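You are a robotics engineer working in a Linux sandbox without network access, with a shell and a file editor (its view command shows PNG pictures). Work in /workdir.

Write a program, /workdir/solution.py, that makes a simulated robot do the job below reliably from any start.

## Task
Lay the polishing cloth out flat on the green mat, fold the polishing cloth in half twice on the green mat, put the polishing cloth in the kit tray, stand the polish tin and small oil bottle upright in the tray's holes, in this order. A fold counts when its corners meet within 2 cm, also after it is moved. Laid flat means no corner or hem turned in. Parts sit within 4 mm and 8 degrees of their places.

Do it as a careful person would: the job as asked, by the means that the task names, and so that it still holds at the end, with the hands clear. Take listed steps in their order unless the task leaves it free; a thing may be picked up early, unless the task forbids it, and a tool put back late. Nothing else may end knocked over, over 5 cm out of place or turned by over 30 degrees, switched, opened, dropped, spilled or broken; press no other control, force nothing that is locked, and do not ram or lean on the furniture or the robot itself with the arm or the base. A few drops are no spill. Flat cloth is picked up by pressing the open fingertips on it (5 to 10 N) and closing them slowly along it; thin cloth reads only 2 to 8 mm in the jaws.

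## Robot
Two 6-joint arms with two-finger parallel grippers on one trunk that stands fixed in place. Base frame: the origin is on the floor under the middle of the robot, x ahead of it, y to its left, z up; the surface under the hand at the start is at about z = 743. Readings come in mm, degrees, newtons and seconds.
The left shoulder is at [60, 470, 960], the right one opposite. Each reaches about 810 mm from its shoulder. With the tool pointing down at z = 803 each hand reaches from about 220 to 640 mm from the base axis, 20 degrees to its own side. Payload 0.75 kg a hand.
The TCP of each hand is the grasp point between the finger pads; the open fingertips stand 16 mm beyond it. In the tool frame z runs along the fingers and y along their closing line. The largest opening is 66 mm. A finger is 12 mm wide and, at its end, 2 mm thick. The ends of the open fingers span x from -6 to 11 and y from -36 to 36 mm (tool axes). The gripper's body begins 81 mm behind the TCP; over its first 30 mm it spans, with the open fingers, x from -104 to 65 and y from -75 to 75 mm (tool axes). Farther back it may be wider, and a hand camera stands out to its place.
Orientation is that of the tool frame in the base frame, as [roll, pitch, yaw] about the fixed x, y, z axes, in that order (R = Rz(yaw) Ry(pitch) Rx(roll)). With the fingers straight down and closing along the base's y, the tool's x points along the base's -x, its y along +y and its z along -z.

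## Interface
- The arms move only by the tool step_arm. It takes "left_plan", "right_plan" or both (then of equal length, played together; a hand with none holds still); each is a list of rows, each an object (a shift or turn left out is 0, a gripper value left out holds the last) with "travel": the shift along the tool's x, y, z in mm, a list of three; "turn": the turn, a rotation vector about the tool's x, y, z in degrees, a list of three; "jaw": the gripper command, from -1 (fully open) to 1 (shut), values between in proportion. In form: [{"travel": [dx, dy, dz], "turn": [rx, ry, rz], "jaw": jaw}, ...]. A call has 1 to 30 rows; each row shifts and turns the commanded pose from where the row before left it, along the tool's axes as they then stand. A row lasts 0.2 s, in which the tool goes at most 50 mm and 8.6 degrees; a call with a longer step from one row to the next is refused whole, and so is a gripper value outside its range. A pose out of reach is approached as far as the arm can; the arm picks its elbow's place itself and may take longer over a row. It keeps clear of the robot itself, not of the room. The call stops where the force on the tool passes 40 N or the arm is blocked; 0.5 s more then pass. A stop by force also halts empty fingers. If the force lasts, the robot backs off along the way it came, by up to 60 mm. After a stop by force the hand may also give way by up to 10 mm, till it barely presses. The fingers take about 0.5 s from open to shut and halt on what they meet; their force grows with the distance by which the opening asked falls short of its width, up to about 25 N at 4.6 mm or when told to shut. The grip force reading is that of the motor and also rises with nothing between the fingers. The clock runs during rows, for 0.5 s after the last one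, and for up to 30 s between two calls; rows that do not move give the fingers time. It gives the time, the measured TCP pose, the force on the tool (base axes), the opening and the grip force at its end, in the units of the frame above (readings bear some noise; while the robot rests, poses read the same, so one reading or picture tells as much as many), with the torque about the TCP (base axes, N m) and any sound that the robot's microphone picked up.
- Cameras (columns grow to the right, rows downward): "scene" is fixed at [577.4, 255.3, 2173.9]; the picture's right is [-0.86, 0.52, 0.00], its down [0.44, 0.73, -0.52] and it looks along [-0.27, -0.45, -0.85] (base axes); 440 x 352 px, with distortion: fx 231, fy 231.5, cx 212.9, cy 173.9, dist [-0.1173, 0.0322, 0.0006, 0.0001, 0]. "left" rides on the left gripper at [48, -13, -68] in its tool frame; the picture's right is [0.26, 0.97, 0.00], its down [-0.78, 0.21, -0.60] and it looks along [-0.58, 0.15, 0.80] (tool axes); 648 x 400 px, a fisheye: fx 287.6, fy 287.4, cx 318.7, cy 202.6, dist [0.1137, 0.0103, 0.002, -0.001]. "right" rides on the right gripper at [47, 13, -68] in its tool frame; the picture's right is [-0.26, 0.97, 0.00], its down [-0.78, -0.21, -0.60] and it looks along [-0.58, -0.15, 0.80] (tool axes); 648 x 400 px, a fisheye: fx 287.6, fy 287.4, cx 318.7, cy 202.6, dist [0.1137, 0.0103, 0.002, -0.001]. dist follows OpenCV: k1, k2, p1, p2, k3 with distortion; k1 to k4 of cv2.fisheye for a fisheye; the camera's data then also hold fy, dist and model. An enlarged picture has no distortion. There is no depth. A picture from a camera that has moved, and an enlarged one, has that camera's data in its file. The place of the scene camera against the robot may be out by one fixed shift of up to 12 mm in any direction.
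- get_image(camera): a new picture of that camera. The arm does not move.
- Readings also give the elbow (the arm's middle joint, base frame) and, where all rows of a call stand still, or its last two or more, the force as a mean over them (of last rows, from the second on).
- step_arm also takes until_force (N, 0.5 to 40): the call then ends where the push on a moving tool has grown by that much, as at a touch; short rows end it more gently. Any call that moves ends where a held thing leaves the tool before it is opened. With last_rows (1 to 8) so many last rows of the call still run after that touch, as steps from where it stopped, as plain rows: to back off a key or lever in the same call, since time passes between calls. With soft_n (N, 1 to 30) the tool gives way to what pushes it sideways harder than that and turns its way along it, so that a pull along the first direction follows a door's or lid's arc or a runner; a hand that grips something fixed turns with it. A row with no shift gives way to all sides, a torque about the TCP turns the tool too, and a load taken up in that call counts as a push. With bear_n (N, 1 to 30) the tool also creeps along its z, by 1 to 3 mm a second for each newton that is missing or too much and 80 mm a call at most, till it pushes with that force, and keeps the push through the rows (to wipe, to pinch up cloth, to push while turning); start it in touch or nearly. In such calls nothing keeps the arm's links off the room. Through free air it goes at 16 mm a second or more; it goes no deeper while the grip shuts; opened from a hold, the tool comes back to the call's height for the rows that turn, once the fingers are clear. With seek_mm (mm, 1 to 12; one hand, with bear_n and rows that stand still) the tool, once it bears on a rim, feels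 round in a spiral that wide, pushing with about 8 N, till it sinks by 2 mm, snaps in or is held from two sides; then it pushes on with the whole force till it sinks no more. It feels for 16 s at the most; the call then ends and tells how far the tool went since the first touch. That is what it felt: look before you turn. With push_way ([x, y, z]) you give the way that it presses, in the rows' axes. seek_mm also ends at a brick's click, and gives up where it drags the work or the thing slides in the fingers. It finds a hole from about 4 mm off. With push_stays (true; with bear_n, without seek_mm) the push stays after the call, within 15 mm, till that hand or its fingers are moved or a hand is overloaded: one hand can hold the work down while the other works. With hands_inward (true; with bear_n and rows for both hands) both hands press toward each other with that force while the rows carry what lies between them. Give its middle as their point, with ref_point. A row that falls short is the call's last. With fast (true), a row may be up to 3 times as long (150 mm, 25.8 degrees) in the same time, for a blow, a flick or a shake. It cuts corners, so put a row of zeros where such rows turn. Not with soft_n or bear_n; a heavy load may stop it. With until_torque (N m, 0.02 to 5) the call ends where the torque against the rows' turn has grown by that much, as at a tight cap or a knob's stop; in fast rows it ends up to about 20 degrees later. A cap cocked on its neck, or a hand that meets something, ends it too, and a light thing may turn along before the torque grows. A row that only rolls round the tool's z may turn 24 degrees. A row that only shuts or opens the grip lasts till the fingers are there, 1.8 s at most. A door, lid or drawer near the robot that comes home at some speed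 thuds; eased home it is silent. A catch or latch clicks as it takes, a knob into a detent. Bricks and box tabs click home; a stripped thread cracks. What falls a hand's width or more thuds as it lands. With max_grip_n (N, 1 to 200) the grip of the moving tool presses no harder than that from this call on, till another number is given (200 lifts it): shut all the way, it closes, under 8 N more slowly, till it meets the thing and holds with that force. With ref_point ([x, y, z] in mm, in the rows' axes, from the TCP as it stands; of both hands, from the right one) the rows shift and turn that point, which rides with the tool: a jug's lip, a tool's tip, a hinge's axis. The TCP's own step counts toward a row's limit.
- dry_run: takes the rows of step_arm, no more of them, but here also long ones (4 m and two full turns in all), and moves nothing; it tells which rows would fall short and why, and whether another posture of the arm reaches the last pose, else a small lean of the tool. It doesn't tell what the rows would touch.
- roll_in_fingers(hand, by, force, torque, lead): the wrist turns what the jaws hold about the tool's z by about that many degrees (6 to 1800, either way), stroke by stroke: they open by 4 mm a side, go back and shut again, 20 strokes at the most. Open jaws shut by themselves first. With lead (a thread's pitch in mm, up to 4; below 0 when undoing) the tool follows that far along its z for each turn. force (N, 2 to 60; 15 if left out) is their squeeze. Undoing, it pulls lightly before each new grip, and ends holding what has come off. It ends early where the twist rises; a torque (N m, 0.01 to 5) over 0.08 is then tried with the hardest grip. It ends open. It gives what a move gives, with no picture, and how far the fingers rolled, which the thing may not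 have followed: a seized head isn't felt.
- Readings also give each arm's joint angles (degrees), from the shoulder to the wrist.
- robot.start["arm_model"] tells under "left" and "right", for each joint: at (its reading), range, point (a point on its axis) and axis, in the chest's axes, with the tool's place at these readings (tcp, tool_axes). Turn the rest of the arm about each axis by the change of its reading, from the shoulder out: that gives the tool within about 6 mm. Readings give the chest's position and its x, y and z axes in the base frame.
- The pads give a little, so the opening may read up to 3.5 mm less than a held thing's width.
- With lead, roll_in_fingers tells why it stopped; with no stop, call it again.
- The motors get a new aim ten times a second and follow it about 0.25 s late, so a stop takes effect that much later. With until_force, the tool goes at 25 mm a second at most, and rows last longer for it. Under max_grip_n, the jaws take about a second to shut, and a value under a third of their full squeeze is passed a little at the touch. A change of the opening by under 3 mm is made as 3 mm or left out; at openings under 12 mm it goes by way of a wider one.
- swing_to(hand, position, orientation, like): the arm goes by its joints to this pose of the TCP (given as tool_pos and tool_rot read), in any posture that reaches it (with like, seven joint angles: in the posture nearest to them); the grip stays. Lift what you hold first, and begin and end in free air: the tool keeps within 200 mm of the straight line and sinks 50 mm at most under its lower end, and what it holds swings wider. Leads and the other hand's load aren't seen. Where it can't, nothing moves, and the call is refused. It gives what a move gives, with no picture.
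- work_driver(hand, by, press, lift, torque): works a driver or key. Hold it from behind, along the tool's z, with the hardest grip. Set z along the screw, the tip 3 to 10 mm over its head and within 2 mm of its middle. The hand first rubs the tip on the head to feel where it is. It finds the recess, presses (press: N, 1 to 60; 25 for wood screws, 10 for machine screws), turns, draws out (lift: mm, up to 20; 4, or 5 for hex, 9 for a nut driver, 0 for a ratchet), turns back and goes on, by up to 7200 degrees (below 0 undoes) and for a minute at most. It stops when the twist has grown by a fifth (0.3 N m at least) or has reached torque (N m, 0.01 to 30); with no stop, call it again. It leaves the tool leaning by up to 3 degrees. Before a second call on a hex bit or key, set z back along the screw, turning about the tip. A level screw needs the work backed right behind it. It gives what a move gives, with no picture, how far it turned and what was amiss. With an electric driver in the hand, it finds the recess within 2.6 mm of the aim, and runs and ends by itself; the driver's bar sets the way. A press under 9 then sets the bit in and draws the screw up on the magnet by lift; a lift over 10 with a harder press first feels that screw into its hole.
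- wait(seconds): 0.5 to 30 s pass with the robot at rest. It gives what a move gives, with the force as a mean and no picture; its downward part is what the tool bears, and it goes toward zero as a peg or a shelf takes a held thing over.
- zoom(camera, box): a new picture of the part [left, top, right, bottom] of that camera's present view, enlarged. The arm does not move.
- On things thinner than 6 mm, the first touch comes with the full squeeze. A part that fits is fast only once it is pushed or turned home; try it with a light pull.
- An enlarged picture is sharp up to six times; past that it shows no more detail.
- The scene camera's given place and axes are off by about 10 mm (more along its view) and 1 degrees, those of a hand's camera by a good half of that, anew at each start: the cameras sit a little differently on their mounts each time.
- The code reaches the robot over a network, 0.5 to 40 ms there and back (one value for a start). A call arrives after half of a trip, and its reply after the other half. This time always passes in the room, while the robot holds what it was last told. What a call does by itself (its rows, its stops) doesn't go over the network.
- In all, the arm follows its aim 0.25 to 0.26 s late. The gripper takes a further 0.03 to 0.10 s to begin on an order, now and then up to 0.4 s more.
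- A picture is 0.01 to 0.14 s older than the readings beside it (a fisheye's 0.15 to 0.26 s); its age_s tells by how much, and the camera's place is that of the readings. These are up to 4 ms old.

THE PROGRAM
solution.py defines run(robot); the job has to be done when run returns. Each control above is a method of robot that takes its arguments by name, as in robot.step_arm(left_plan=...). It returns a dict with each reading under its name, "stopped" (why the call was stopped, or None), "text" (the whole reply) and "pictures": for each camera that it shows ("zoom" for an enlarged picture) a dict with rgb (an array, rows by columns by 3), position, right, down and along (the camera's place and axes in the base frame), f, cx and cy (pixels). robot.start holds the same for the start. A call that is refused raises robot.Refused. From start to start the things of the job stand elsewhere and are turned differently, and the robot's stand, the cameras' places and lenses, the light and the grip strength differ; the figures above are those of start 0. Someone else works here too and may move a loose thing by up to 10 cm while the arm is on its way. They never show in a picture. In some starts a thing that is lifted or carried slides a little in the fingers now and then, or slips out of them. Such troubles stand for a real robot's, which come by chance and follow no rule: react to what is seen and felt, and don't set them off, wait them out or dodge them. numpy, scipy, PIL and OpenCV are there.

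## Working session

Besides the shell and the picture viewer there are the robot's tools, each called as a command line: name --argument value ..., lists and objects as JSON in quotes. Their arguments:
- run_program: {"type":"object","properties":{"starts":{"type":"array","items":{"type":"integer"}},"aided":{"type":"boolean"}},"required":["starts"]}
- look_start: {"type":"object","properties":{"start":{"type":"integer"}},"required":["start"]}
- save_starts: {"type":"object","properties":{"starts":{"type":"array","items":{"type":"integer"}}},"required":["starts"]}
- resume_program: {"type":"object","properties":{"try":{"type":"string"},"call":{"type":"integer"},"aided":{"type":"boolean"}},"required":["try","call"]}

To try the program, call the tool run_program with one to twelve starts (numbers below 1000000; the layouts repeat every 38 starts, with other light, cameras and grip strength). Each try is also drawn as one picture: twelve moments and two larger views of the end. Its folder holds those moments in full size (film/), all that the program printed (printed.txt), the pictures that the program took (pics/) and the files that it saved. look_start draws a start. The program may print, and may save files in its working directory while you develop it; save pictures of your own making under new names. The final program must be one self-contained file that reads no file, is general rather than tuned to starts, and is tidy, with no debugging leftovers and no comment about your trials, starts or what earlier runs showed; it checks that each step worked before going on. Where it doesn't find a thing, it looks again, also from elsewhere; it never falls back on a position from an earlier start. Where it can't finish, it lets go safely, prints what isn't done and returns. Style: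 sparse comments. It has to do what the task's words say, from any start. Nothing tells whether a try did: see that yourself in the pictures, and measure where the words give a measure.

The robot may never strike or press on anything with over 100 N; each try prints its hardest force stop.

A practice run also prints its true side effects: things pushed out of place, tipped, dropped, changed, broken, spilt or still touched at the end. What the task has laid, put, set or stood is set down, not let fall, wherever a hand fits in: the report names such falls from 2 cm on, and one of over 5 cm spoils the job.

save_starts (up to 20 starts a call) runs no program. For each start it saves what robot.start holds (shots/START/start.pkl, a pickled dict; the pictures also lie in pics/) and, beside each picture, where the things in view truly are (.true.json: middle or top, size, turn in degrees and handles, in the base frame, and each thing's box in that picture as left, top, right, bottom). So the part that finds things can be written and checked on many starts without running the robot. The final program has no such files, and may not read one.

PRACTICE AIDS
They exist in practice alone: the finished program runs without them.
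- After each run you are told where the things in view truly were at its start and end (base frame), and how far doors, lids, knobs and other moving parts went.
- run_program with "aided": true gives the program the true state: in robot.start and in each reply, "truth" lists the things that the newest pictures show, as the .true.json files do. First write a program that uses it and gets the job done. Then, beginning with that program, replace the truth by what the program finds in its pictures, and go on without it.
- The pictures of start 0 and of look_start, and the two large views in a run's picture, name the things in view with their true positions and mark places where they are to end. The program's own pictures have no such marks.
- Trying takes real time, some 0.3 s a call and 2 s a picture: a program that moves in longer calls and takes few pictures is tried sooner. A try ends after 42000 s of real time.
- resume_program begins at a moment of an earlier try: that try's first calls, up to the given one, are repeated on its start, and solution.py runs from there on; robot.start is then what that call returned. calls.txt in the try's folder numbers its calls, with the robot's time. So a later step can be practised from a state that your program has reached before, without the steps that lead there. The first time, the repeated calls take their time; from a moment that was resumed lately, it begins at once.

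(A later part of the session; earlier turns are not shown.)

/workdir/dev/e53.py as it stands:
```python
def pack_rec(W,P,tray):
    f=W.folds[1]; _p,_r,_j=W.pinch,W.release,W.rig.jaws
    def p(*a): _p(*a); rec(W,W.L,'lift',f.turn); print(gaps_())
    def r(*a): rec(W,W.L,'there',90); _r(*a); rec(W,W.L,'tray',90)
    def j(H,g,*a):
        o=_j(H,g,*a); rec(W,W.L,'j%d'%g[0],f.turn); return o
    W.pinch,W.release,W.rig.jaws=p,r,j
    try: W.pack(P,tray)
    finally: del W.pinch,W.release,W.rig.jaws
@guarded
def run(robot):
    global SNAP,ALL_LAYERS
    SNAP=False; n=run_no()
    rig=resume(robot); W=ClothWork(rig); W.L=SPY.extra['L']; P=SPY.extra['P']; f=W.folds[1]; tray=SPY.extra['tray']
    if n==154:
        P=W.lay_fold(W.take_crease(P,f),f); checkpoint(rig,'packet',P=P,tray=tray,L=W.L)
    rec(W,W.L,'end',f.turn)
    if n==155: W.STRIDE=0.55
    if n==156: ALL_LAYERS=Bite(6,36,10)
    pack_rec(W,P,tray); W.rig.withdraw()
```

run_program --starts '[130,131,132,133,134,135,136,137,138,139]' --aided true

```text
start 130: the program ran to its end; ended at 311 s after 195 calls; force stops 0; side effects: none; picture: runs/175_start130/film.png
truly, at the start (base frame, mm): polishing cloth middle [443.0, 25.0, 761.0], its own corners [[367.0, 85.0, 744.0], [463.0, 30.0, 744.0], [580.0, -40.0, 744.0], [365.0, 17.0, 748.0]], 22% lying open; green mat top [443.0, 31.0, 743.0], turned -90.0 degrees; kit tray top [364.0, -354.0, 745.0], turned -90.0 degrees; polish tin middle [292.0, 325.0, 754.0], turned -73.0 degrees; small oil bottle middle [375.0, 319.0, 777.0], turned 29.0 degrees; kit tray middle [403.0, -354.0, 755.0], turned -90.0 degrees
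truly, at the end (base frame, mm): polishing cloth middle [403.0, 38.0, 747.0], its own corners [[500.0, 88.0, 744.0], [501.0, 82.0, 752.0], [514.0, 65.0, 745.0], [512.0, 65.0, 744.0]], 27% lying open; green mat top [443.0, 31.0, 743.0], turned -90.0 degrees; kit tray top [364.0, -354.0, 745.0], turned -90.0 degrees; polish tin middle [292.0, 325.0, 754.0], turned -73.0 degrees; small oil bottle middle [375.0, 319.0, 777.0], turned 29.0 degrees; kit tray middle [403.0, -354.0, 755.0], turned -90.0 degrees; teal dowel middle [352.0, -699.0, 783.0], turned -90.0 degrees; teal dowel middle [390.0, -699.0, 783.0], turned -90.0 degrees; teal dowel middle [428.0, -699.0, 783.0], turned -90.0 degrees; teal dowel middle [466.0, -699.0, 783.0], turned -90.0 degrees; dowel holder middle [428.0, -699.0, 751.0], turned -90.0 degrees; teal dowel middle [504.0, -699.0, 783.0], turned -90.0 degrees; four-slot shelf middle [433.0, 730.0, 746.0], turned -90.0 degrees
Stopped: the polishing cloth would not stay neatly folded. Not done: fold the polishing cloth and put it in the tray; stand the polish tin in its hole; stand the small oil bottle in its hole.

start 131: the program ran to its end; ended at 339 s after 211 calls; force stops 0; side effects: none; picture: runs/175_start131/film.png
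truly, at the start (base frame, mm): polishing cloth middle [359.0, 29.0, 757.0], its own corners [[271.0, 90.0, 744.0], [368.0, 48.0, 744.0], [486.0, -24.0, 744.0], [282.0, -4.0, 744.0]], 27% lying open; green mat top [393.0, 81.0, 743.0], turned -90.0 degrees; kit tray top [314.0, -304.0, 745.0], turned -90.0 degrees; polish tin middle [233.0, 395.0, 754.0], turned 146.0 degrees; small oil bottle middle [429.0, 389.0, 777.0], turned -173.0 degrees; kit tray middle [353.0, -304.0, 755.0], turned -90.0 degrees
truly, at the end (base frame, mm): polishing cloth middle [404.0, 43.0, 747.0], its own corners [[501.0, 95.0, 744.0], [500.0, 92.0, 755.0], [507.0, 89.0, 755.0], [500.0, 90.0, 747.0]], 26% lying open; green mat top [393.0, 81.0, 743.0], turned -90.0 degrees; kit tray top [314.0, -304.0, 745.0], turned -90.0 degrees; polish tin middle [233.0, 395.0, 754.0], turned 146.0 degrees; small oil bottle middle [429.0, 389.0, 777.0], turned -173.0 degrees; kit tray middle [353.0, -304.0, 755.0], turned -90.0 degrees; teal dowel middle [340.0, -649.0, 783.0], turned -90.0 degrees; teal dowel middle [378.0, -649.0, 783.0], turned -90.0 degrees; teal dowel middle [302.0, -649.0, 783.0], turned -90.0 degrees; teal dowel middle [416.0, -649.0, 783.0], turned -90.0 degrees; teal dowel middle [454.0, -649.0, 783.0], turned -90.0 degrees; dowel holder middle [378.0, -649.0, 751.0], turned -90.0 degrees
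Stopped: the polishing cloth would not stay neatly folded. Not done: fold the polishing cloth and put it in the tray; stand the polish tin in its hole; stand the small oil bottle in its hole.

start 132: the program ran to its end; ended at 539 s after 350 calls; force stops 0; side effects: none; picture: runs/175_start132/film.png
truly, at the start (base frame, mm): polishing cloth middle [522.0, -119.0, 756.0], its own corners [[451.0, -15.0, 744.0], [534.0, -125.0, 744.0], [637.0, -224.0, 744.0], [450.0, -128.0, 744.0]], 28% lying open; green mat top [543.0, -69.0, 743.0], turned -90.0 degrees; kit tray top [464.0, -454.0, 745.0], turned -90.0 degrees; polish tin middle [521.0, 280.0, 754.0], turned -161.0 degrees; small oil bottle middle [559.0, 208.0, 777.0], turned 171.0 degrees; four-slot shelf middle [533.0, 630.0, 746.0], turned -90.0 degrees; kit tray middle [503.0, -454.0, 755.0], turned -90.0 degrees; three-slot shelf middle [623.0, 630.0, 746.0], turned -90.0 degrees; sample fob middle [704.0, 616.0, 760.0], turned -90.0 degrees; sample fob middle [704.0, 569.0, 760.0], turned -90.0 degrees; sample holder middle [728.0, 640.0, 748.0], turned -90.0 degrees; red sample disc middle [752.0, 639.0, 773.0], turned -90.0 degrees; yellow sample disc middle [752.0, 581.0, 773.0], turned -90.0 degrees
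truly, at the end (base frame, mm): polishing cloth middle [496.0, -119.0, 761.0], its own corners [[398.0, -171.0, 749.0], [540.0, -124.0, 765.0], [448.0, -50.0, 748.0], [521.0, -96.0, 749.0]], 22% lying open; green mat top [543.0, -69.0, 743.0], turned -90.0 degrees; kit tray top [464.0, -454.0, 745.0], turned -90.0 degrees; polish tin middle [521.0, 280.0, 754.0], turned -161.0 degrees; small oil bottle middle [559.0, 208.0, 777.0], turned 171.0 degrees; kit tray middle [503.0, -454.0, 755.0], turned -90.0 degrees; four-slot shelf middle [533.0, 630.0, 746.0], turned -90.0 degrees
Stopped: the polishing cloth would not stay neatly folded. Not done: fold the polishing cloth and put it in the tray; stand the polish tin in its hole; stand the small oil bottle in its hole.

start 133: the program ran to its end; ended at 365 s after 228 calls; force stops 0; side effects: none; picture: runs/175_start133/film.png
truly, at the start (base frame, mm): polishing cloth middle [408.0, 20.0, 760.0], its own corners [[395.0, 140.0, 744.0], [404.0, 16.0, 744.0], [458.0, -152.0, 744.0], [355.0, 70.0, 744.0]], 25% lying open; green mat top [393.0, 81.0, 743.0], turned -90.0 degrees; kit tray top [314.0, -304.0, 745.0], turned -90.0 degrees; polish tin middle [299.0, 398.0, 754.0], turned -41.0 degrees; small oil bottle middle [387.0, 363.0, 777.0], turned 111.0 degrees; kit tray middle [353.0, -304.0, 755.0], turned -90.0 degrees
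truly, at the end (base frame, mm): polishing cloth middle [429.0, 42.0, 745.0], its own corners [[505.0, 213.0, 751.0], [516.0, -113.0, 744.0], [492.0, -131.0, 745.0], [503.0, 197.0, 748.0]], 53% lying open; green mat top [393.0, 81.0, 743.0], turned -90.0 degrees; kit tray top [314.0, -304.0, 745.0], turned -90.0 degrees; polish tin middle [299.0, 398.0, 754.0], turned -41.0 degrees; small oil bottle middle [387.0, 363.0, 777.0], turned 111.0 degrees; kit tray middle [353.0, -304.0, 755.0], turned -90.0 degrees; teal dowel middle [340.0, -649.0, 783.0], turned -90.0 degrees; teal dowel middle [302.0, -649.0, 783.0], turned -90.0 degrees; teal dowel middle [378.0, -649.0, 783.0], turned -90.0 degrees; teal dowel middle [416.0, -649.0, 783.0], turned -90.0 degrees; teal dowel middle [454.0, -649.0, 783.0], turned -90.0 degrees; dowel holder middle [378.0, -649.0, 751.0], turned -90.0 degrees
Stopped: the polishing cloth would not stay neatly folded. Not done: fold the polishing cloth and put it in the tray; stand the polish tin in its hole; stand the small oil bottle in its hole.

start 134: the program ran to its end; ended at 323 s after 217 calls; force stops 0; side effects: none; picture: runs/175_start134/film.png
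truly, at the start (base frame, mm): polishing cloth middle [432.0, 45.0, 760.0], its own corners [[352.0, 112.0, 744.0], [425.0, 29.0, 744.0], [572.0, 14.0, 744.0], [357.0, 48.0, 753.0]], 21% lying open; green mat top [443.0, 81.0, 743.0], turned -90.0 degrees; kit tray top [364.0, -304.0, 745.0], turned -90.0 degrees; polish tin middle [618.0, 404.0, 754.0], turned -167.0 degrees; small oil bottle middle [300.0, 377.0, 777.0], turned -22.0 degrees; kit tray middle [403.0, -304.0, 755.0], turned -90.0 degrees
truly, at the end (base frame, mm): polishing cloth middle [396.0, 40.0, 747.0], its own corners [[494.0, 89.0, 744.0], [489.0, 95.0, 755.0], [503.0, 82.0, 745.0], [501.0, 72.0, 744.0]], 27% lying open; green mat top [443.0, 81.0, 743.0], turned -90.0 degrees; kit tray top [364.0, -304.0, 745.0], turned -90.0 degrees; polish tin middle [618.0, 404.0, 754.0], turned -167.0 degrees; small oil bottle middle [300.0, 377.0, 777.0], turned -22.0 degrees; kit tray middle [403.0, -304.0, 755.0], turned -90.0 degrees; teal dowel middle [352.0, -649.0, 783.0], turned -90.0 degrees; teal dowel middle [390.0, -649.0, 783.0], turned -90.0 degrees; teal dowel middle [428.0, -649.0, 783.0], turned -90.0 degrees; teal dowel middle [466.0, -649.0, 783.0], turned -90.0 degrees; dowel holder middle [428.0, -649.0, 751.0], turned -90.0 degrees; teal dowel middle [504.0, -649.0, 783.0], turned -90.0 degrees
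Stopped: the polishing cloth would not stay neatly folded. Not done: fold the polishing cloth and put it in the tray; stand the polish tin in its hole; stand the small oil bottle in its hole.

start 135: the program ran to its end; ended at 403 s after 260 calls; force stops 0; side effects: none; picture: runs/175_start135/film.png
truly, at the start (base frame, mm): polishing cloth middle [471.0, -24.0, 758.0], its own corners [[387.0, 30.0, 744.0], [482.0, -38.0, 744.0], [614.0, -57.0, 756.0], [391.0, -19.0, 745.0]], 24% lying open; green mat top [443.0, -69.0, 743.0], turned -90.0 degrees; kit tray top [364.0, -454.0, 745.0], turned -90.0 degrees; polish tin middle [392.0, 233.0, 754.0], turned -136.0 degrees; small oil bottle middle [477.0, 231.0, 777.0], turned 65.0 degrees; kit tray middle [403.0, -454.0, 755.0], turned -90.0 degrees
truly, at the end (base frame, mm): polishing cloth middle [399.0, -42.0, 747.0], its own corners [[508.0, -74.0, 753.0], [498.0, -82.0, 754.0], [496.0, -90.0, 744.0], [501.0, -80.0, 748.0]], 27% lying open; green mat top [443.0, -69.0, 743.0], turned -90.0 degrees; kit tray top [364.0, -454.0, 745.0], turned -90.0 degrees; polish tin middle [392.0, 233.0, 754.0], turned -136.0 degrees; small oil bottle middle [477.0, 231.0, 777.0], turned 65.0 degrees; kit tray middle [403.0, -454.0, 755.0], turned -90.0 degrees; three-slot shelf middle [523.0, 630.0, 746.0], turned -90.0 degrees
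Stopped: the polishing cloth would not stay neatly folded. Not done: fold the polishing cloth and put it in the tray; stand the polish tin in its hole; stand the small oil bottle in its hole.

start 136: the program ran to its end; ended at 540 s after 337 calls; force stops 0; side effects: none; picture: runs/175_start136/film.png
truly, at the start (base frame, mm): polishing cloth middle [381.0, -76.0, 761.0], its own corners [[345.0, 15.0, 744.0], [372.0, -71.0, 744.0], [430.0, -204.0, 744.0], [334.0, -20.0, 747.0]], 23% lying open; green mat top [393.0, -19.0, 743.0], turned -90.0 degrees; kit tray top [314.0, -404.0, 745.0], turned -90.0 degrees; polish tin middle [327.0, 305.0, 754.0], turned 53.0 degrees; small oil bottle middle [455.0, 292.0, 777.0], turned -142.0 degrees; kit tray middle [353.0, -404.0, 755.0], turned -90.0 degrees
truly, at the end (base frame, mm): polishing cloth middle [406.0, -35.0, 747.0], its own corners [[507.0, -81.0, 757.0], [506.0, -54.0, 746.0], [513.0, -68.0, 746.0], [501.0, -82.0, 744.0]], 27% lying open; green mat top [393.0, -19.0, 743.0], turned -90.0 degrees; kit tray top [314.0, -404.0, 745.0], turned -90.0 degrees; polish tin middle [327.0, 305.0, 754.0], turned 53.0 degrees; small oil bottle middle [455.0, 292.0, 777.0], turned -142.0 degrees; kit tray middle [353.0, -404.0, 755.0], turned -90.0 degrees; four-slot shelf middle [383.0, 680.0, 746.0], turned -90.0 degrees; three-slot shelf middle [473.0, 680.0, 746.0], turned -90.0 degrees; teal dowel middle [340.0, -749.0, 783.0], turned -90.0 degrees; teal dowel middle [378.0, -749.0, 783.0], turned -90.0 degrees; teal dowel middle [302.0, -749.0, 783.0], turned -90.0 degrees; teal dowel middle [416.0, -749.0, 783.0], turned -90.0 degrees; teal dowel middle [454.0, -749.0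, 783.0], turned -90.0 degrees
Stopped: the polishing cloth would not stay neatly folded. Not done: fold the polishing cloth and put it in the tray; stand the polish tin in its hole; stand the small oil bottle in its hole.

start 137: the program ran to its end; ended at 742 s after 477 calls; force stops 0; side effects: none; picture: runs/175_start137/film.png
truly, at the start (base frame, mm): polishing cloth middle [418.0, -99.0, 761.0], its own corners [[408.0, -14.0, 744.0], [458.0, -117.0, 744.0], [478.0, -229.0, 744.0], [343.0, -60.0, 744.0]], 26% lying open; green mat top [393.0, -19.0, 743.0], turned -90.0 degrees; kit tray top [314.0, -404.0, 745.0], turned -90.0 degrees; polish tin middle [493.0, 284.0, 754.0], turned 113.0 degrees; small oil bottle middle [326.0, 273.0, 777.0], turned 52.0 degrees; kit tray middle [353.0, -404.0, 755.0], turned -90.0 degrees
truly, at the end (base frame, mm): polishing cloth middle [318.0, -399.0, 749.0], its own corners [[398.0, -318.0, 748.0], [397.0, -320.0, 746.0], [406.0, -336.0, 746.0], [398.0, -329.0, 761.0]], 26% lying open; green mat top [393.0, -19.0, 743.0], turned -90.0 degrees; kit tray top [314.0, -404.0, 745.0], turned -90.0 degrees; polish tin middle [465.0, -333.0, 770.0], turned 40.0 degrees; small oil bottle middle [465.0, -487.0, 793.0], turned -27.0 degrees; kit tray middle [353.0, -404.0, 755.0], turned -90.0 degrees; four-slot shelf middle [383.0, 680.0, 746.0], turned -90.0 degrees; sample fob middle [554.0, 619.0, 760.0], turned -90.0 degrees; three-slot shelf middle [473.0, 680.0, 746.0], turned -90.0 degrees; yellow sample disc middle [602.0, 631.0, 773.0], turned -90.0 degrees; teal dowel middle [378.0, -749.0, 783.0], turned -90.0 degrees; teal dowel middle [340.0, -749.0, 783.0], turned -90.0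 degrees; teal dowel middle [416.0, -749.0, 783.0], turned -90.0 degrees; teal dowel middle [302.0, -749.0, 783.0], turned -90.0 degrees; teal dowel middle [454.0, -749.0, 783.0], turned -90.0 degrees; dowel holder middle [378.0, -749.0, 751.0], turned -90.0 degrees

start 138: the program ran to its end; ended at 503 s after 345 calls; force stops 0; side effects: none; picture: runs/175_start138/film.png
truly, at the start (base frame, mm): polishing cloth middle [360.0, -68.0, 759.0], its own corners [[275.0, -16.0, 755.0], [374.0, -51.0, 744.0], [502.0, -116.0, 744.0], [290.0, -100.0, 748.0]], 24% lying open; green mat top [393.0, -19.0, 743.0], turned -90.0 degrees; kit tray top [314.0, -404.0, 745.0], turned -90.0 degrees; polish tin middle [298.0, 292.0, 754.0], turned -139.0 degrees; small oil bottle middle [473.0, 297.0, 777.0], turned -94.0 degrees; kit tray middle [353.0, -404.0, 755.0], turned -90.0 degrees
truly, at the end (base frame, mm): polishing cloth middle [312.0, -399.0, 749.0], its own corners [[402.0, -333.0, 752.0], [401.0, -343.0, 746.0], [402.0, -332.0, 746.0], [396.0, -326.0, 746.0]], 26% lying open; green mat top [393.0, -19.0, 743.0], turned -90.0 degrees; kit tray top [315.0, -403.0, 745.0], turned -90.0 degrees; polish tin middle [466.0, -332.0, 770.0], turned 162.0 degrees; small oil bottle middle [465.0, -487.0, 793.0], turned 172.0 degrees; kit tray middle [354.0, -403.0, 755.0], turned -90.0 degrees; four-slot shelf middle [383.0, 680.0, 746.0], turned -90.0 degrees; sample fob middle [554.0, 619.0, 760.0], turned -90.0 degrees; three-slot shelf middle [473.0, 680.0, 746.0], turned -90.0 degrees; yellow sample disc middle [602.0, 631.0, 773.0], turned -90.0 degrees; teal dowel middle [340.0, -749.0, 783.0], turned -90.0 degrees; teal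 dowel middle [378.0, -749.0, 783.0], turned -90.0 degrees; teal dowel middle [302.0, -749.0, 783.0], turned -90.0 degrees; teal dowel middle [416.0, -749.0, 783.0], turned -90.0 degrees; teal dowel middle [454.0, -749.0, 783.0], turned -90.0 degrees

start 139: the program ran to its end; ended at 542 s after 335 calls; force stops 0; side effects: none; picture: runs/175_start139/film.png
truly, at the start (base frame, mm): polishing cloth middle [459.0, 85.0, 756.0], its own corners [[372.0, 138.0, 744.0], [453.0, 63.0, 744.0], [587.0, 58.0, 749.0], [372.0, 68.0, 744.0]], 25% lying open; green mat top [493.0, 81.0, 743.0], turned -90.0 degrees; kit tray top [414.0, -304.0, 745.0], turned -90.0 degrees; polish tin middle [329.0, 388.0, 754.0], turned 165.0 degrees; small oil bottle middle [512.0, 371.0, 777.0], turned 117.0 degrees; kit tray middle [453.0, -304.0, 755.0], turned -90.0 degrees
truly, at the end (base frame, mm): polishing cloth middle [393.0, 39.0, 747.0], its own corners [[498.0, 76.0, 744.0], [490.0, 85.0, 745.0], [498.0, 77.0, 760.0], [497.0, 73.0, 754.0]], 26% lying open; green mat top [493.0, 81.0, 743.0], turned -90.0 degrees; kit tray top [414.0, -304.0, 745.0], turned -90.0 degrees; polish tin middle [329.0, 388.0, 754.0], turned 165.0 degrees; small oil bottle middle [512.0, 371.0, 777.0], turned 117.0 degrees; kit tray middle [453.0, -304.0, 755.0], turned -90.0 degrees; teal dowel middle [402.0, -649.0, 783.0], turned -90.0 degrees; teal dowel middle [440.0, -649.0, 783.0], turned -90.0 degrees; teal dowel middle [478.0, -649.0, 783.0], turned -90.0 degrees; teal dowel middle [516.0, -649.0, 783.0], turned -90.0 degrees; dowel holder middle [478.0, -649.0, 751.0], turned -90.0 degrees; teal dowel middle [554.0, -649.0, 783.0], turned -90.0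 degrees
Stopped: the polishing cloth would not stay neatly folded. Not done: fold the polishing cloth and put it in the tray; stand the polish tin in its hole; stand the small oil bottle in its hole.
```

```bash
cd /workdir/dev; python3 t157.py 175
```

```text
175_130 flat@125 n1 u0.62 S6 (16 V11)@150 D[-11 8 11 -9|8 -7 -6 5|2 9]M26 X[-12 9 10 -7|9 -8 -6 5|2 8]M27 P[-11 8 10 -8|10 -8 -7 5|2 9]M27 (25 V25)@194 <Stopped: the polishing clo@194> END@195 t311 r738
175_131 flat@135 n1 u0.53 S9 (14 V10)@160 D[-3 -1 6 -2|2 -2 -1 1|12 13]M14 X[-3 -2 6 -2|4 -2 -1 -1|12 12]M15 P[-2 -1 6 -2|3 -2 -1 0|12 12]M14 (12 V12)@205 <the folded cloth is out of@210> <Stopped: the polishing clo@210> END@211 t339 r805
175_132 <enough@349> <Stopped: the polishing clo@349> END@350 t539 r1414
175_133 flat@198 n3 u0.66 S30 (38 V31)@227 <Stopped: the polishing clo@227> END@228 t365 r839
175_134 flat@138 n1 u0.46 S10 (10 V8)@163 D[-4 9 7 -12|2 -10 1 7|1 11]M29 X[-4 9 7 -12|3 -10 0 7|1 12]M29 P[-4 8 7 -11|3 -10 0 7|2 12]M28 (21 V21)@207 <the folded cloth is out of@216> <Stopped: the polishing clo@216> END@217 t322 r780
175_135 flat@168 n2 u0.84 S6 (13 V13)@197 D[-8 1 10 -3|4 -2 -3 1|10 11]M22 X[-8 0 10 -2|4 -2 -3 0|9 10]M21 P[-7 1 9 -3|6 -1 -5 0|10 11]M22 (20 V20)@247 <a hem was out of reach@259> <Stopped: the polishing clo@259> END@260 t403 r986
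175_136 flat@267 n3 u0.79 S6 (14 V11)@292 D[-9 7 6 -4|7 -1 -16 10|4 13]M29 X[-10 7 6 -4|7 -1 -16 9|4 14]M29 P[-9 7 5 -3|8 -1 -16 9|3 14]M29 (34 V34)@336 <Stopped: the polishing clo@336> END@337 t540 r1338
175_137 <the cloth slipped, or an a@76> flat@254 n4 u1.13 S10 (12 V8)@279 D[-11 8 10 -7|7 -6 -4 2|2 16]M24 X[-10 8 9 -7|8 -6 -4 2|2 16]M23 P[-9 7 9 -7|8 -6 -5 3|3 17]M23 (22 V22)@323 T[-10 6 8 -3|6 -2 -2 -2|5 18]M19 (14 V14)@358 seated seated END@477 t742 r1578
175_138 flat@126 n1 u0.63 S3 (10 V9)@151 D[-11 3 9 -1|2 -1 -6 5|1 5]M21 X[-10 3 9 -2|2 0 -7 4|1 6]M21 P[-10 4 8 -2|3 -1 -7 5|1 6]M21 (24 V24)@196 T[-9 2 7 1|1 1 -4 2|3 9]M17 (11 V11)@235 seated seated END@345 t503 r1019
175_139 flat@247 n5 u0.79 S4 (17 V17)@284 D[-10 4 4 2|3 0 -3 0|11 17]M19 X[-9 3 3 2|4 0 -4 0|11 16]M19 P[-8 3 3 2|5 -1 -4 0|11 17]M19 (16 V16)@329 <the folded cloth is out of@334> <Stopped: the polishing clo@334> END@335 t542 r1422
```

```bash
cd /workdir/runs; for d in 1[0-4][0-9]_*; do if grep -q RESUMED $d/log.txt 2>/dev/null; then echo "${d/_start/_} $(grep RESUMED $d/log.txt | sed "s/.*, '//; s/_start/_/; s/.pkl.*//") $(cat $d/printed.txt | grep -a -v '^stop' | tail -n 3| tr -s ' ' | tr '\n' ';' | tail -c 150)"; fi; done | cut -c1-190 | tail -32; ls ../runs/149*/; ls -t ../dev/e*.py | head -30 | tr '\n' ' '
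```

```text
118_42 117_42/ck_175 EXC NameError("name 'note' is not defined");
119_70 117_70/ck_126 EXC NameError("name 'note' is not defined");
120_42 118_42/ck_203 [2.1, 1.6];M 131.20975573485381;
121_42 118_42/ck_203 [2.8, 3.7];M 325.1122882943676;
122_42 118_42/ck_203 [2.8, 2.1];M 134.7961423780369;
123_70 119_70/ck_156 [2.0, 1.0];M 108.1249277456406;
124_42 118_42/ck_203 [3.0, 3.2];
125_42 118_42/ck_203 [3.0, 3.0];[4.8, 5.1];M 18.466185312619388;
126_42 125_42/ck_251 
127_42 118_42/ck_203  'a', 'd': 14, 'lift': 28, 'G': 26, 'h': 5.2};hang -18 2 11 20 | 12 13 10 19 | 130 142 138 133 M38 [4.6, 5.3];end -6 2 2 2 | 0 1 -2 2 | 2 1 8 10 M11 ;
128_42 118_42/ck_203 {'m': 'b', 'd': 14, 'G': 56, 'h': 5.2};hang -8 -3 2 7 | 25 15 7 20 | 118 152 136 122 M36 [7.1, 5.3];end -19 17 6 -5 | 14 -3 -11 0 | 2 1 10 12 M40 ;
130_45 129_45/ck_147 {'fin': 18, 'h': 0};hang -25 -1 4 20 | 13 12 10 25 | 132 150 146 130 M46 [4.1, 4.1];end -45 19 19 7 | -1 -4 -4 9 | 1 1 2 4 M64 ;
131_45 129_45/ck_147 0 outer 16 9 inner 7 0 gaps 1.9 3.0 z 3.3 7.1;off outer 16 9 inner 7 0 gaps 1.9 3.0 z 3.4 7.2;up outer 20 9 inner 11 0 gaps 1.9 3.0 z 25.5 24.3;
132_45 129_45/ck_147 outer 17 10 inner 16 10 gaps 2.2 3.0 z 3.0 6.8;off outer 17 10 inner 16 10 gaps 2.2 3.0 z 3.3 7.0;up outer 16 13 inner 16 12 gaps 2.2 3.0 z 23.3 24.5;
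133_45 129_45/ck_147 outer 17 15 inner 16 14 gaps 8.1 3.0 z 3.5 7.3;off outer 17 15 inner 16 14 gaps 8.1 2.6 z 3.9 7.4;up outer 18 19 inner 18 15 gaps 8.1 2.6 z 20.5 22.3;
134_45 129_45/ck_147 (13, 30, 0, 10), 'hang': 148};hang 17 -78 15 24 | 1 -159 -172 12 | 149 172 172 146 M201 [1.9, 2.2];end -12 -32 51 -7 | 91 -89 -100 98 | 2 1 1 5 M205 ;
135_45 129_45/ck_147  30, 0, 10), 'hang': 135, 'fin': 12, 'h': 0};hang -21 -13 -6 26 | 8 11 5 17 | 132 136 138 129 M48 [3.3, 4.1];end -11 -1 8 4 | 2 2 -6 1 | 1 2 2 9 M21 ;
136_45 129_45/ck_147 d6 112 119 128 127 | 9 11 2 9 | 50 48 48 43 M17 ;d8 130 136 146 141 | 13 15 4 11 | 10 8 8 2 M18 ;end -8 -2 7 3 | 2 4 -6 0 | 1 3 3 9 M17 ;
137_45 129_45/ck_147 d6 110 118 134 122 | 7 9 -4 10 | 50 48 50 42 M26 ;d8 128 134 151 138 | 12 13 -1 12 | 10 8 10 3 M26 ;end -10 -4 13 1 | 2 4 -10 4 | 1 3 1 9 M25 ;
138_45 129_45/ck_147 18 17 31 | 5 14 6 16 | 137 137 147 131 M23 ;hang 20 27 29 40 | 10 14 8 20 | 133 133 143 126 M24 [3.0, 4.1];end -10 -2 12 1 | 3 4 -8 1 | 1 3 3 10 M24 ;
139_45 129_45/ck_147 13 -3 17 28 | 11 7 6 18 | 136 152 148 131 M42 ;hang -3 4 9 30 | 11 7 5 20 | 134 150 146 129 M36 [4.4, 3.3];end -13 6 9 -3 | 4 -3 -6 6 | 1 1 1 10 M24 ;
140_45 129_45/ck_147 -8 2 18 | 17 15 5 19 | 133 149 148 134 M44 ;hang -23 -6 2 16 | 17 16 3 21 | 130 147 148 132 M39 [2.2, 4.1];end -15 5 11 -1 | 9 0 -12 3 | 1 1 2 7 M34 ;
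141_45 129_45/ck_147 18 26 | 11 15 -3 16 | 137 139 155 134 M29 ;hang -9 -7 9 16 | 15 15 -2 20 | 135 137 154 133 M31 [3.0, 3.3];end -11 -5 17 -1 | 4 6 -16 5 | 1 3 1 9 M34 ;
142_45 129_45/ck_147 0 19 38 | 15 17 7 19 | 135 137 148 130 M41 ;hang 11 15 19 30 | 15 20 4 21 | 134 135 149 130 M28 [3.0, 4.8];end -11 -4 15 1 | 5 6 -14 3 | 1 3 2 9 M32 ;
143_45 129_45/ck_147 lift 1 7 9 26 | 6 8 2 12 | 136 141 146 133 M26 ;hang -7 -2 2 29 | 9 10 4 16 | 134 139 143 128 M37 [3.0, 3.7];end -9 -2 10 1 | 1 1 -5 3 | 1 2 1 9 M21 ;
144_45 129_45/ck_122 up 21 11 12 13 gaps 1.5 3.0;hang -15 -47 -4 29 | 0 -102 -67 -2 | 145 176 176 141 M130 [1.1, 3.0];end -23 -25 45 3 | 55 -64 -25 34 | 1 1 1 3 M119 ;
145_45 144_45/ck_146 up 33 23 19 20 gaps 2.2 3.0;hang 2 5 12 25 | 14 -1 -1 9 | 136 147 145 131 M28 [2.2, 3.0];end -12 3 7 3 | 12 -5 -6 -1 | 1 1 1 11 M26 ;
146_45 144_45/ck_146 g 1 1 0 0 gaps 40.0 40.7;up 1 1 0 0 gaps 40.3 40.7;EXC Failure('the fingers did not take the cloth');
147_45 144_45/ck_146 up 33 22 23 22 gaps 1.5 3.0;hang -11 -41 -8 24 | 3 -70 -65 -32 | 134 166 166 153 M85 [1.5, 3.0];end -19 -28 32 14 | 53 -33 -35 15 | 1 1 2 5 M102 ;
149_41 148_41/ck_159 up 46 18 22 26 gaps 4.0 4.0;hang -53 -53 -3 0 | -135 -172 -161 -151 | 200 200 200 200 M57 [4.0, 4.0];end -29 -29 31 28 | 6 -29 3 20 | 1 3 3 1 M75 ;
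calls.txt
film.png
log.txt
printed.txt
send.pkl
solution.py
v
../dev/e64.py ../dev/e63.py ../dev/e62.py ../dev/e61.py ../dev/e55.py ../dev/e60.py ../dev/e59.py ../dev/e54.py ../dev/e58.py ../dev/e57.py ../dev/e56.py ../dev/e53.py ../dev/e52.py ../dev/e51.py ../dev/e50.py ../dev/e49.py ../dev/e48.py ../dev/e46.py ../dev/e47.py ../dev/e45.py ../dev/e44.py ../dev/e43.py ../dev/e42.py ../dev/e41.py ../dev/e40.py ../dev/e39.py ../dev/e38.py ../dev/e37.py ../dev/e36.py ../dev/e35.py 
```

```bash
cd /workdir/runs && for r in 120 121 122 123 132 133 134; do echo "== $r"; cat ${r}_*/printed.txt | tr -s ' ' | head -c 330; done; echo; for r in 122 123; do sed -n '/^def note/,$p' ${r}_*/solution.py | tail -n +2 | cut -c1-220 | head -22; echo ...; done
```

```text
== 120
[2.1, 1.6]
M 131.20975573485381
== 121
[2.8, 3.7]
M 325.1122882943676
== 122
[2.8, 2.1]
M 134.7961423780369
== 123
[2.0, 1.0]
M 108.1249277456406
== 132
(13, 30, 0, 10)
0 outer 0 0 inner 0 0 gaps 29.6 30.0 z 3.5 7.6
p outer 0 0 inner 1 0 gaps 29.6 30.0 z 2.8 6.9
(25, 20) outer 10 4 inner 11 5 gaps 19.6 20.0 z 3.0 7.1
(15, 11) outer 14 9 inner 14 9 gaps 10.4 11.5 z 2.9 7.0
7.5 outer 16 8 inner 16 8 gaps 7.8 7.4 z 3.0 6.8
4.3 outer 17 10 inner 16 10 gaps 3.7 4.4 z 3.0 6.8
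0 outer == 133
(13, 40, 0, 7)
0 outer 0 0 inner 0 0 gaps 39.6 40.0 z 3.7 7.5
p outer 1 0 inner 0 0 gaps 39.6 40.0 z 2.9 6.9
(35, 30) outer 7 5 inner 7 5 gaps 30.0 30.3 z 2.9 7.0
(25, 20) outer 13 10 inner 13 11 gaps 20.0 18.9 z 3.1 7.2
(15, 11) outer 15 14 inner 15 14 gaps 11.5 11.5 z 13.3 7.5
7.5 outer 17 14 inner 16 14 gaps 8.9 7.4 z 3.5 7.2== 134
{'b': (13, 30, 0, 10), 'hang': 148}
hang 17 -78 15 24 | 1 -159 -172 12 | 149 172 172 146 M201 [1.9, 2.2]
end -12 -32 51 -7 | 91 -89 -100 98 | 2 1 1 5 M205 

ROLL={}
def pinch_options(self, hand, point, inward, turn=0.0, tilt=None):
        arm, yaw = self.arms[hand], bearing(inward) - 90
        skew, roll, leeway = (30, 1.5, 45) if tilt is None else (0, 0, 15)
        if hand in ROLL: skew,roll,leeway=0,ROLL[hand],45
        flips, skews, tilts = (a.ravel() for a in np.meshgrid([1, -1], np.arange(-skew, skew + 1, 10), np.arange(-42, 43, 6)))
        yaws = yaw + 90 * (1 - flips) + skews
        points = point + 4 * np.sign(tilts)[:, None] * heading(yaws)
        poses = frame(np.c_[points, 1 + 6 * np.abs(np.sin(np.radians(tilts)))+roll/8],
                      rot_vec(at(roll * heading(yaw), 0)) @ rot_z(yaws) @ rot_y(180 - tilts))
        twists = wrap(yaws - arm.outward(point)) + np.c_[[0, turn + arm.outward(point) + SIDE[hand] * 55]]
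        spare = arm.high[1] - arm.solve(poses)[:, 1]
        costs = ((flips * tilts - (tilt or 0)) / leeway) ** 2 + (skews / 35) ** 2 + ((twists / 160) ** 8).sum(0)
        costs += (np.maximum(12 - spare, 0) / 16) ** 2
        ok = self.rig.clear_above(hand, poses) & (spare > 1.5)
        return poses[ok], costs[ok]
ClothWork.pinch_options=pinch_options
def crease_plan(self,patch,fold,across,roll=12,depth=4):
        side = np.argmax(patch.inward @ heading(fold.lengthwise))
        lengthwise = perp(unit(patch.inward[side - 1] - patch.inward[side - 3]))
        edges, ways = ({hand: values[side - 2 + SIDE[hand]] for hand in HANDS}
                       for values in (patch.middles - fold.lead * patch.inward[side], patch.inward[:, None]))
...
ROLL={}
def pinch_options(self, hand, point, inward, turn=0.0, tilt=None):
        arm, yaw = self.arms[hand], bearing(inward) - 90
        skew, roll, leeway = (30, 1.5, 45) if tilt is None else (0, 0, 15)
        if hand in ROLL: skew,roll,leeway=0,ROLL[hand],45
        flips, skews, tilts = (a.ravel() for a in np.meshgrid([1, -1], np.arange(-skew, skew + 1, 10), np.arange(-42, 43, 6)))
        yaws = yaw + 90 * (1 - flips) + skews
        points = point + 4 * np.sign(tilts)[:, None] * heading(yaws)
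        poses = frame(np.c_[points, 1 + 6 * np.abs(np.sin(np.radians(tilts)))+roll/8],
                      rot_vec(at(roll * heading(yaw), 0)) @ rot_z(yaws) @ rot_y(180 - tilts))
        twists = wrap(yaws - arm.outward(point)) + np.c_[[0, turn + arm.outward(point) + SIDE[hand] * 55]]
        spare = arm.high[1] - arm.solve(poses)[:, 1]
        costs = ((flips * tilts - (tilt or 0)) / leeway) ** 2 + (skews / 35) ** 2 + ((twists / 160) ** 8).sum(0)
        costs += (np.maximum(12 - spare, 0) / 16) ** 2
        ok = self.rig.clear_above(hand, poses) & (spare > 1.5)
        return poses[ok], costs[ok]
ClothWork.pinch_options=pinch_options
def crease_plan(self,patch,fold,across,roll=12,depth=4):
        side = np.argmax(patch.inward @ heading(fold.lengthwise))
        lengthwise = perp(unit(patch.inward[side - 1] - patch.inward[side - 3]))
        edges, ways = ({hand: values[side - 2 + SIDE[hand]] for hand in HANDS}
                       for values in (patch.middles - fold.lead * patch.inward[side], patch.inward[:, None]))
...
```

```bash
cd /workdir/runs && cat 163_*/printed.txt | sed 's/array//g' | tr -s ' ' | grep -v "^F" | cut -c1-140; for r in 131 135 139 140 141 142 143 144 145 147; do echo "== $r $(head -c 210 ${r}_*/printed.txt | tr -s ' ' | tr '\n' ';')"; done; grep -h "^PLAN" 15[0-3]_*/solution.py | tail -1; sed -n '/^def gather/,/^def [a-z]/p;/^def scoop/,/^def [a-z]/p' ../dev/e53.py | cut -c1-200 | head -20
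```

```text
((16, 30, 14), 8, 0)
strip 164 164 -165 -162 | 2 2 -3 -2 | 2 1 1 3 M329 
stopped in row 6 (left hand): the held thing left the tool; the commanded pose is now the measured one [17.5, 16.6]
 [0.0, 2.2] [25.6, 21.3] [([ 0.8, -0.9, 0.3]), ([0.1, 0.4, 0.1])]
scoop [0.0, 1.9]
 [12.1, 1.9]
 [3.5, 1.9] [32.9, 20.4] [([0.4, 0. , 0.2]), ([-1.1, -1.6, -0.6])]
scoop [3.5, 1.9]
lift 144 148 -147 -145 | -1 3 -3 0 | 1 2 1 3 M295 
== 131 (13, 30, 0, 3.5);0 outer 0 0 inner 0 0 gaps 29.6 30.0 z 3.8 7.4;p outer 1 0 inner 1 0 gaps 29.6 30.0 z 3.4 7.3;(25, 20) outer 8 5 inner 8 3 gaps 20.0 20.0 z 3.4 7.3;(15, 11) outer 12 8 inner 6 -1 gaps 10.
== 135 {'b': (13, 30, 0, 10), 'hang': 135, 'fin': 12, 'h': 0};hang -21 -13 -6 26 | 8 11 5 17 | 132 136 138 129 M48 [3.3, 4.1];end -11 -1 8 4 | 2 2 -6 1 | 1 2 2 9 M21 ;
== 139 {'b': (13, 30, 7, 10), 'again': (40, 0, 10), 'hang': 133};g30 13 11 4 4 gaps 7.4 6.7;open 10 8 3 3 gaps 40.3 40.0;g40 24 18 15 21 gaps 3.3 4.4;up 24 18 19 26 gaps 3.3 4.4;lift -13 
== 140 {'b': (13, 30, 4.5, 10), 'fin': 18, 'h': 0, 'hang': 138};g30 12 10 7 6 gaps 4.8 3.7;open 14 10 7 7 gaps 23.7 23.7;shut 26 14 13 20 gaps 4.1 2.2;up 27 15 15 22 gaps 4.1 2.2;lift -26 
== 141 {'b': (13, 60, 0, 10), 'hang': 133, 'slack': -9};g60 31 32 13 17 gaps 3.3 3.3;up 30 31 16 20 gaps 3.3 3.3;slack 31 32 19 23 gaps 3.3 3.3;55 48 49 39 43 gaps 3.3 3.3;lift 3 9 18 26
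== 142 {'b': (13, 30, 0, 10), 'fin': 23, 'low': 5, 'h': 0, 'hang': 138, 'slack': -9};g30 17 16 9 8 gaps 1.9 3.0;open 17 16 12 12 gaps 24.1 23.7;shut 26 24 15 20 gaps 4.8 3.3;up 26 24 18 23 gap
== 143 {'b': (5, 60, 0, 10), 'hang': 133, 'slack': -4};g60 25 27 17 21 gaps 3.7 3.3;up 29 30 18 22 gaps 3.7 3.0;slack 37 38 19 23 gaps 3.7 3.0;55 49 50 36 40 gaps 3.7 3.0;lift 1 7 9 26 
== 144 {};strip -6 1 1 | -2 1 4;g 7 7 17 18 gaps 10.7 3.3;out 4 4 14 14 gaps 21.5 3.3;shut 17 9 14 14 gaps 1.5 3.3;up 21 11 12 13 gaps 1.5 3.0;hang -15 -47 -4 29 | 0 -102 
== 145 {'b': (9, 60, 0, 10), 'tent': 14, 'G': 26, 'd': 8, 'hang': 140};g 20 18 25 25 gaps 12.9 3.0;out 13 11 20 20 gaps 25.9 3.0;shut 27 18 20 20 gaps 2.2 3.0;up 33 23 19 20 gaps 2.2 3.0;hang
== 147 {'b': (9, 60, 0, 10), 'tent': 14, 'G': 17, 'd': 3, 'rise': 6, 'hang': 140};g 21 18 28 27 gaps 12.9 3.0;out 19 16 24 23 gaps 17.0 3.0;rise 19 16 24 23 gaps 17.0 3.0;shut 30 20 24 23 gaps 
PLAN={152:dict(steps=[0],b=(13,30,0,16)),153:dict(steps=[0],b=(22,30,0,10))}
```

```bash
cd /workdir/dev && cat t162.py; python3 t162.py 175_132:0:400 175_133:0:240 175_139:0:250; for s in 132 133 139; do grep -h "pinch\|PRINT\|lay_out\|trail\|hang" ../runs/175_start$s/log.txt | sed 's/array//g; s/ t[0-9]* r[0-9]*\]/]/; s/None, //' | cut -c1-150; echo; done
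```

```text
from off import *
import re
def top(v,h=290):
    g=np.mgrid[h:-h:-1.25,h:-h:-1.25]; P=np.c_[g[0].ravel(),g[1].ravel(),np.full(g[0].size,2.)]
    u=v.project(P).reshape(*g[0].shape,2).astype(np.float32); return cv2.remap(v.rgb[...,::-1],u[...,0],u[...,1],cv2.INTER_LINEAR)
def px(p,h=290): return int((h-p[1])/1.25),int((h-p[0])/1.25)
if __name__=='__main__':
  ims=[];lab=[]
  for a in sys.argv[1:]:
    run,lo,hi=a.split(':'); run=run.replace('_','_start')
    for l in open('../runs/%s/log.txt'%run):
        m=re.match(r'\[(\d+) t\d+ r\d+\] (\w+) ?(.*)',l)
        if not m or not int(lo)<=int(m[1])<=int(hi): continue
        if m[2]=='patch':
            f=glob.glob('../runs/%s/v/%04d_*.pkl'%(run,int(m[1])))
            if f: ims.append(top(load(f[0]))); lab.append(run[-3:]+' '+m[1]+' '+m[3].split()[0])
        if m[2]=='pinch' and ims:
            for h,x,y in re.findall(r"\('(\w)', \[(-?\d+), (-?\d+)",m[3]): cv2.circle(ims[-1],px((int(x),int(y))),7,(255,0,0) if h=='l' else (0,0,255),2)
        if m[2]=='PRINT' and ims: lab[-1]+=' FAIL'
  show(ims,6,300,300,lab)
[91] pinch ([1.4, 1.0], [('l', [-81, 67, 2], -106, 18), ('r', [-11, -159, 1], 147, 1)], 'W21')
[99] lay_out (308, 325, [26.2, 25.4])
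[120] pinch ([1.9, 1.8], [('l', [-201, -107, 5], -59, 42), ('r', [-78, -156, 2], 159, 12)], 'W12')
[125] lay_out (156, 129, [26.2, 26.2])
[159] pinch ([2.2, 1.8], [('l', [-205, 124, 2], 59, 11), ('r', [-205, -5, 2], 100, 18)], 'W12')
[165] lay_out (156, 144, [25.8, 26.2])
[186] pinch ([65.8, 1.4], [('r', [-200, -37, 1], 97, 1)], 'W1')
[188] trail None
[247] pinch ([2.1, 1.8], [('l', [29, 124, 3], -72, 29), ('r', [-72, -82, 1], 0, 1)], 'W11')
[254] lay_out (300, 285, [25.4, 26.4])
[274] pinch ([1.4, 1.6], [('l', [-189, 223, 1], -128, 1), ('r', [-179, -129, 1], 137, 1)], 'W11')
[283] lay_out (376, 378, [25.9, 26.1])
[319] pinch ([65.9, 1.6], [('r', [-190, -145, 1], 130, 1)], 'W1')
[321] trail None
[344] pinch ([65.9, 1.6], [('r', [4, -65, 1], 133, 6)], 'W1')
[346] trail None
[349] PRINT Trying again: enough
[349] PRINT Stopped: the polishing cloth would not stay neatly folded. Not done: fold the polishing cloth and put it in the tray; stand the polish tin

[72] pinch ([1.7, 2.0], [('l', [-42, -24, 2], -118, 12), ('r', [-23, -171, 1], -51, 1)], 'W11')
[80] lay_out (168, 190, [25.4, 25.7])
[102] pinch ([1.7, 1.7], [('l', [-143, 18, 4], -111, 35), ('r', [-139, -138, 2], 114, 17)], 'W21')
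[108] lay_out (180, 157, [25.7, 25.7])
[143] pinch ([2.0, 1.7], [('l', [-141, 22, 2], -118, 18), ('r', [-81, -224, 1], 135, 1)], 'W12')
[150] lay_out (272, 275, [26.4, 25.7])
[207] pinch ([2.6, 1.7], [('l', [13, 99, 1], -87, 6), ('r', [20, -196, 1], 92, 6)], 'W11')
[210] hang [[2, 171, -152], [5, -153, -161], [-5, -172, -140], [-7, 154, -150]] dz -0 [2.6, 1.7]
[213] hang [[14, 172, -148], [9, -151, -160], [-2, -172, -141], [-4, 154, -151]] dz -1 [2.6, 1.7]
[227] PRINT Trying again: the corners of a fold did not meet
[227] PRINT Stopped: the polishing cloth would not stay neatly folded. Not done: fold the polishing cloth and put it in the tray; stand the polish tin

[59] pinch ([1.4, 1.6], [('l', [-108, -36, 4], 95, 35), ('r', [-2, -92, 2], 1, 18)], 'W21')
[68] lay_out (140, 164, [25.9, 25.9])
[100] pinch ([1.6, 1.3], [('l', [53, 59, 2], -164, 11), ('r', [-165, 53, 4], 30, 35)], 'W22')
[107] lay_out (220, 220, [25.6, 25.6])
[141] pinch ([1.6, 1.3], [('l', [-186, 88, 1], -108, 1), ('r', [-204, -163, 1], 83, 1)], 'W21')
[148] lay_out (268, 271, [26.5, 25.9])
[164] pinch ([2.0, 2.0], [('l', [127, 54, 3], -69, 29), ('r', [118, -205, 3], 69, 29)], 'W22')
[170] lay_out (296, 257, [26.3, 26.5])
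[199] pinch ([1.6, 1.8], [('l', [99, 80, 2], -76, 17), ('r', [103, -177, 3], 70, 29)], 'W21')
[205] lay_out (280, 260, [25.9, 25.6])
[268] pinch ([2.5, 2.2], [('l', [-47, 83, 1], -89, 6), ('r', [-52, -210, 1], 90, 6)], 'W11')
[271] hang [[-1, 162, -154], [14, 159, -151], [18, -163, -153], [0, -164, -152]] dz -2 [2.5, 2.2]
[274] hang [[3, 162, -154], [15, 160, -147], [29, -163, -149], [-5, -162, -153]] dz -1 [2.5, 2.2]
[300] pinch ([3.1, 4.0], [('l', [9, -40, 2], 0, 11), ('r', [-119, -41, 5], 0, 42)], 'W11')
[308] hang [[9, 81, -141], [-4, 80, -135], [37, 85, -127], [21, 78, -134]] dz 4 [5.0, 5.0]
[311] hang [[-1, 82, -138], [-16, 79, -132], [28, 90, -124], [15, 79, -131]] dz 4 [4.9, 4.9]
[334] PRINT Trying again: the folded cloth is out of reach
[334] PRINT Stopped: the polishing cloth would not stay neatly folded. Not done: fold the polishing cloth and put it in the tray; stand the polish tin
```

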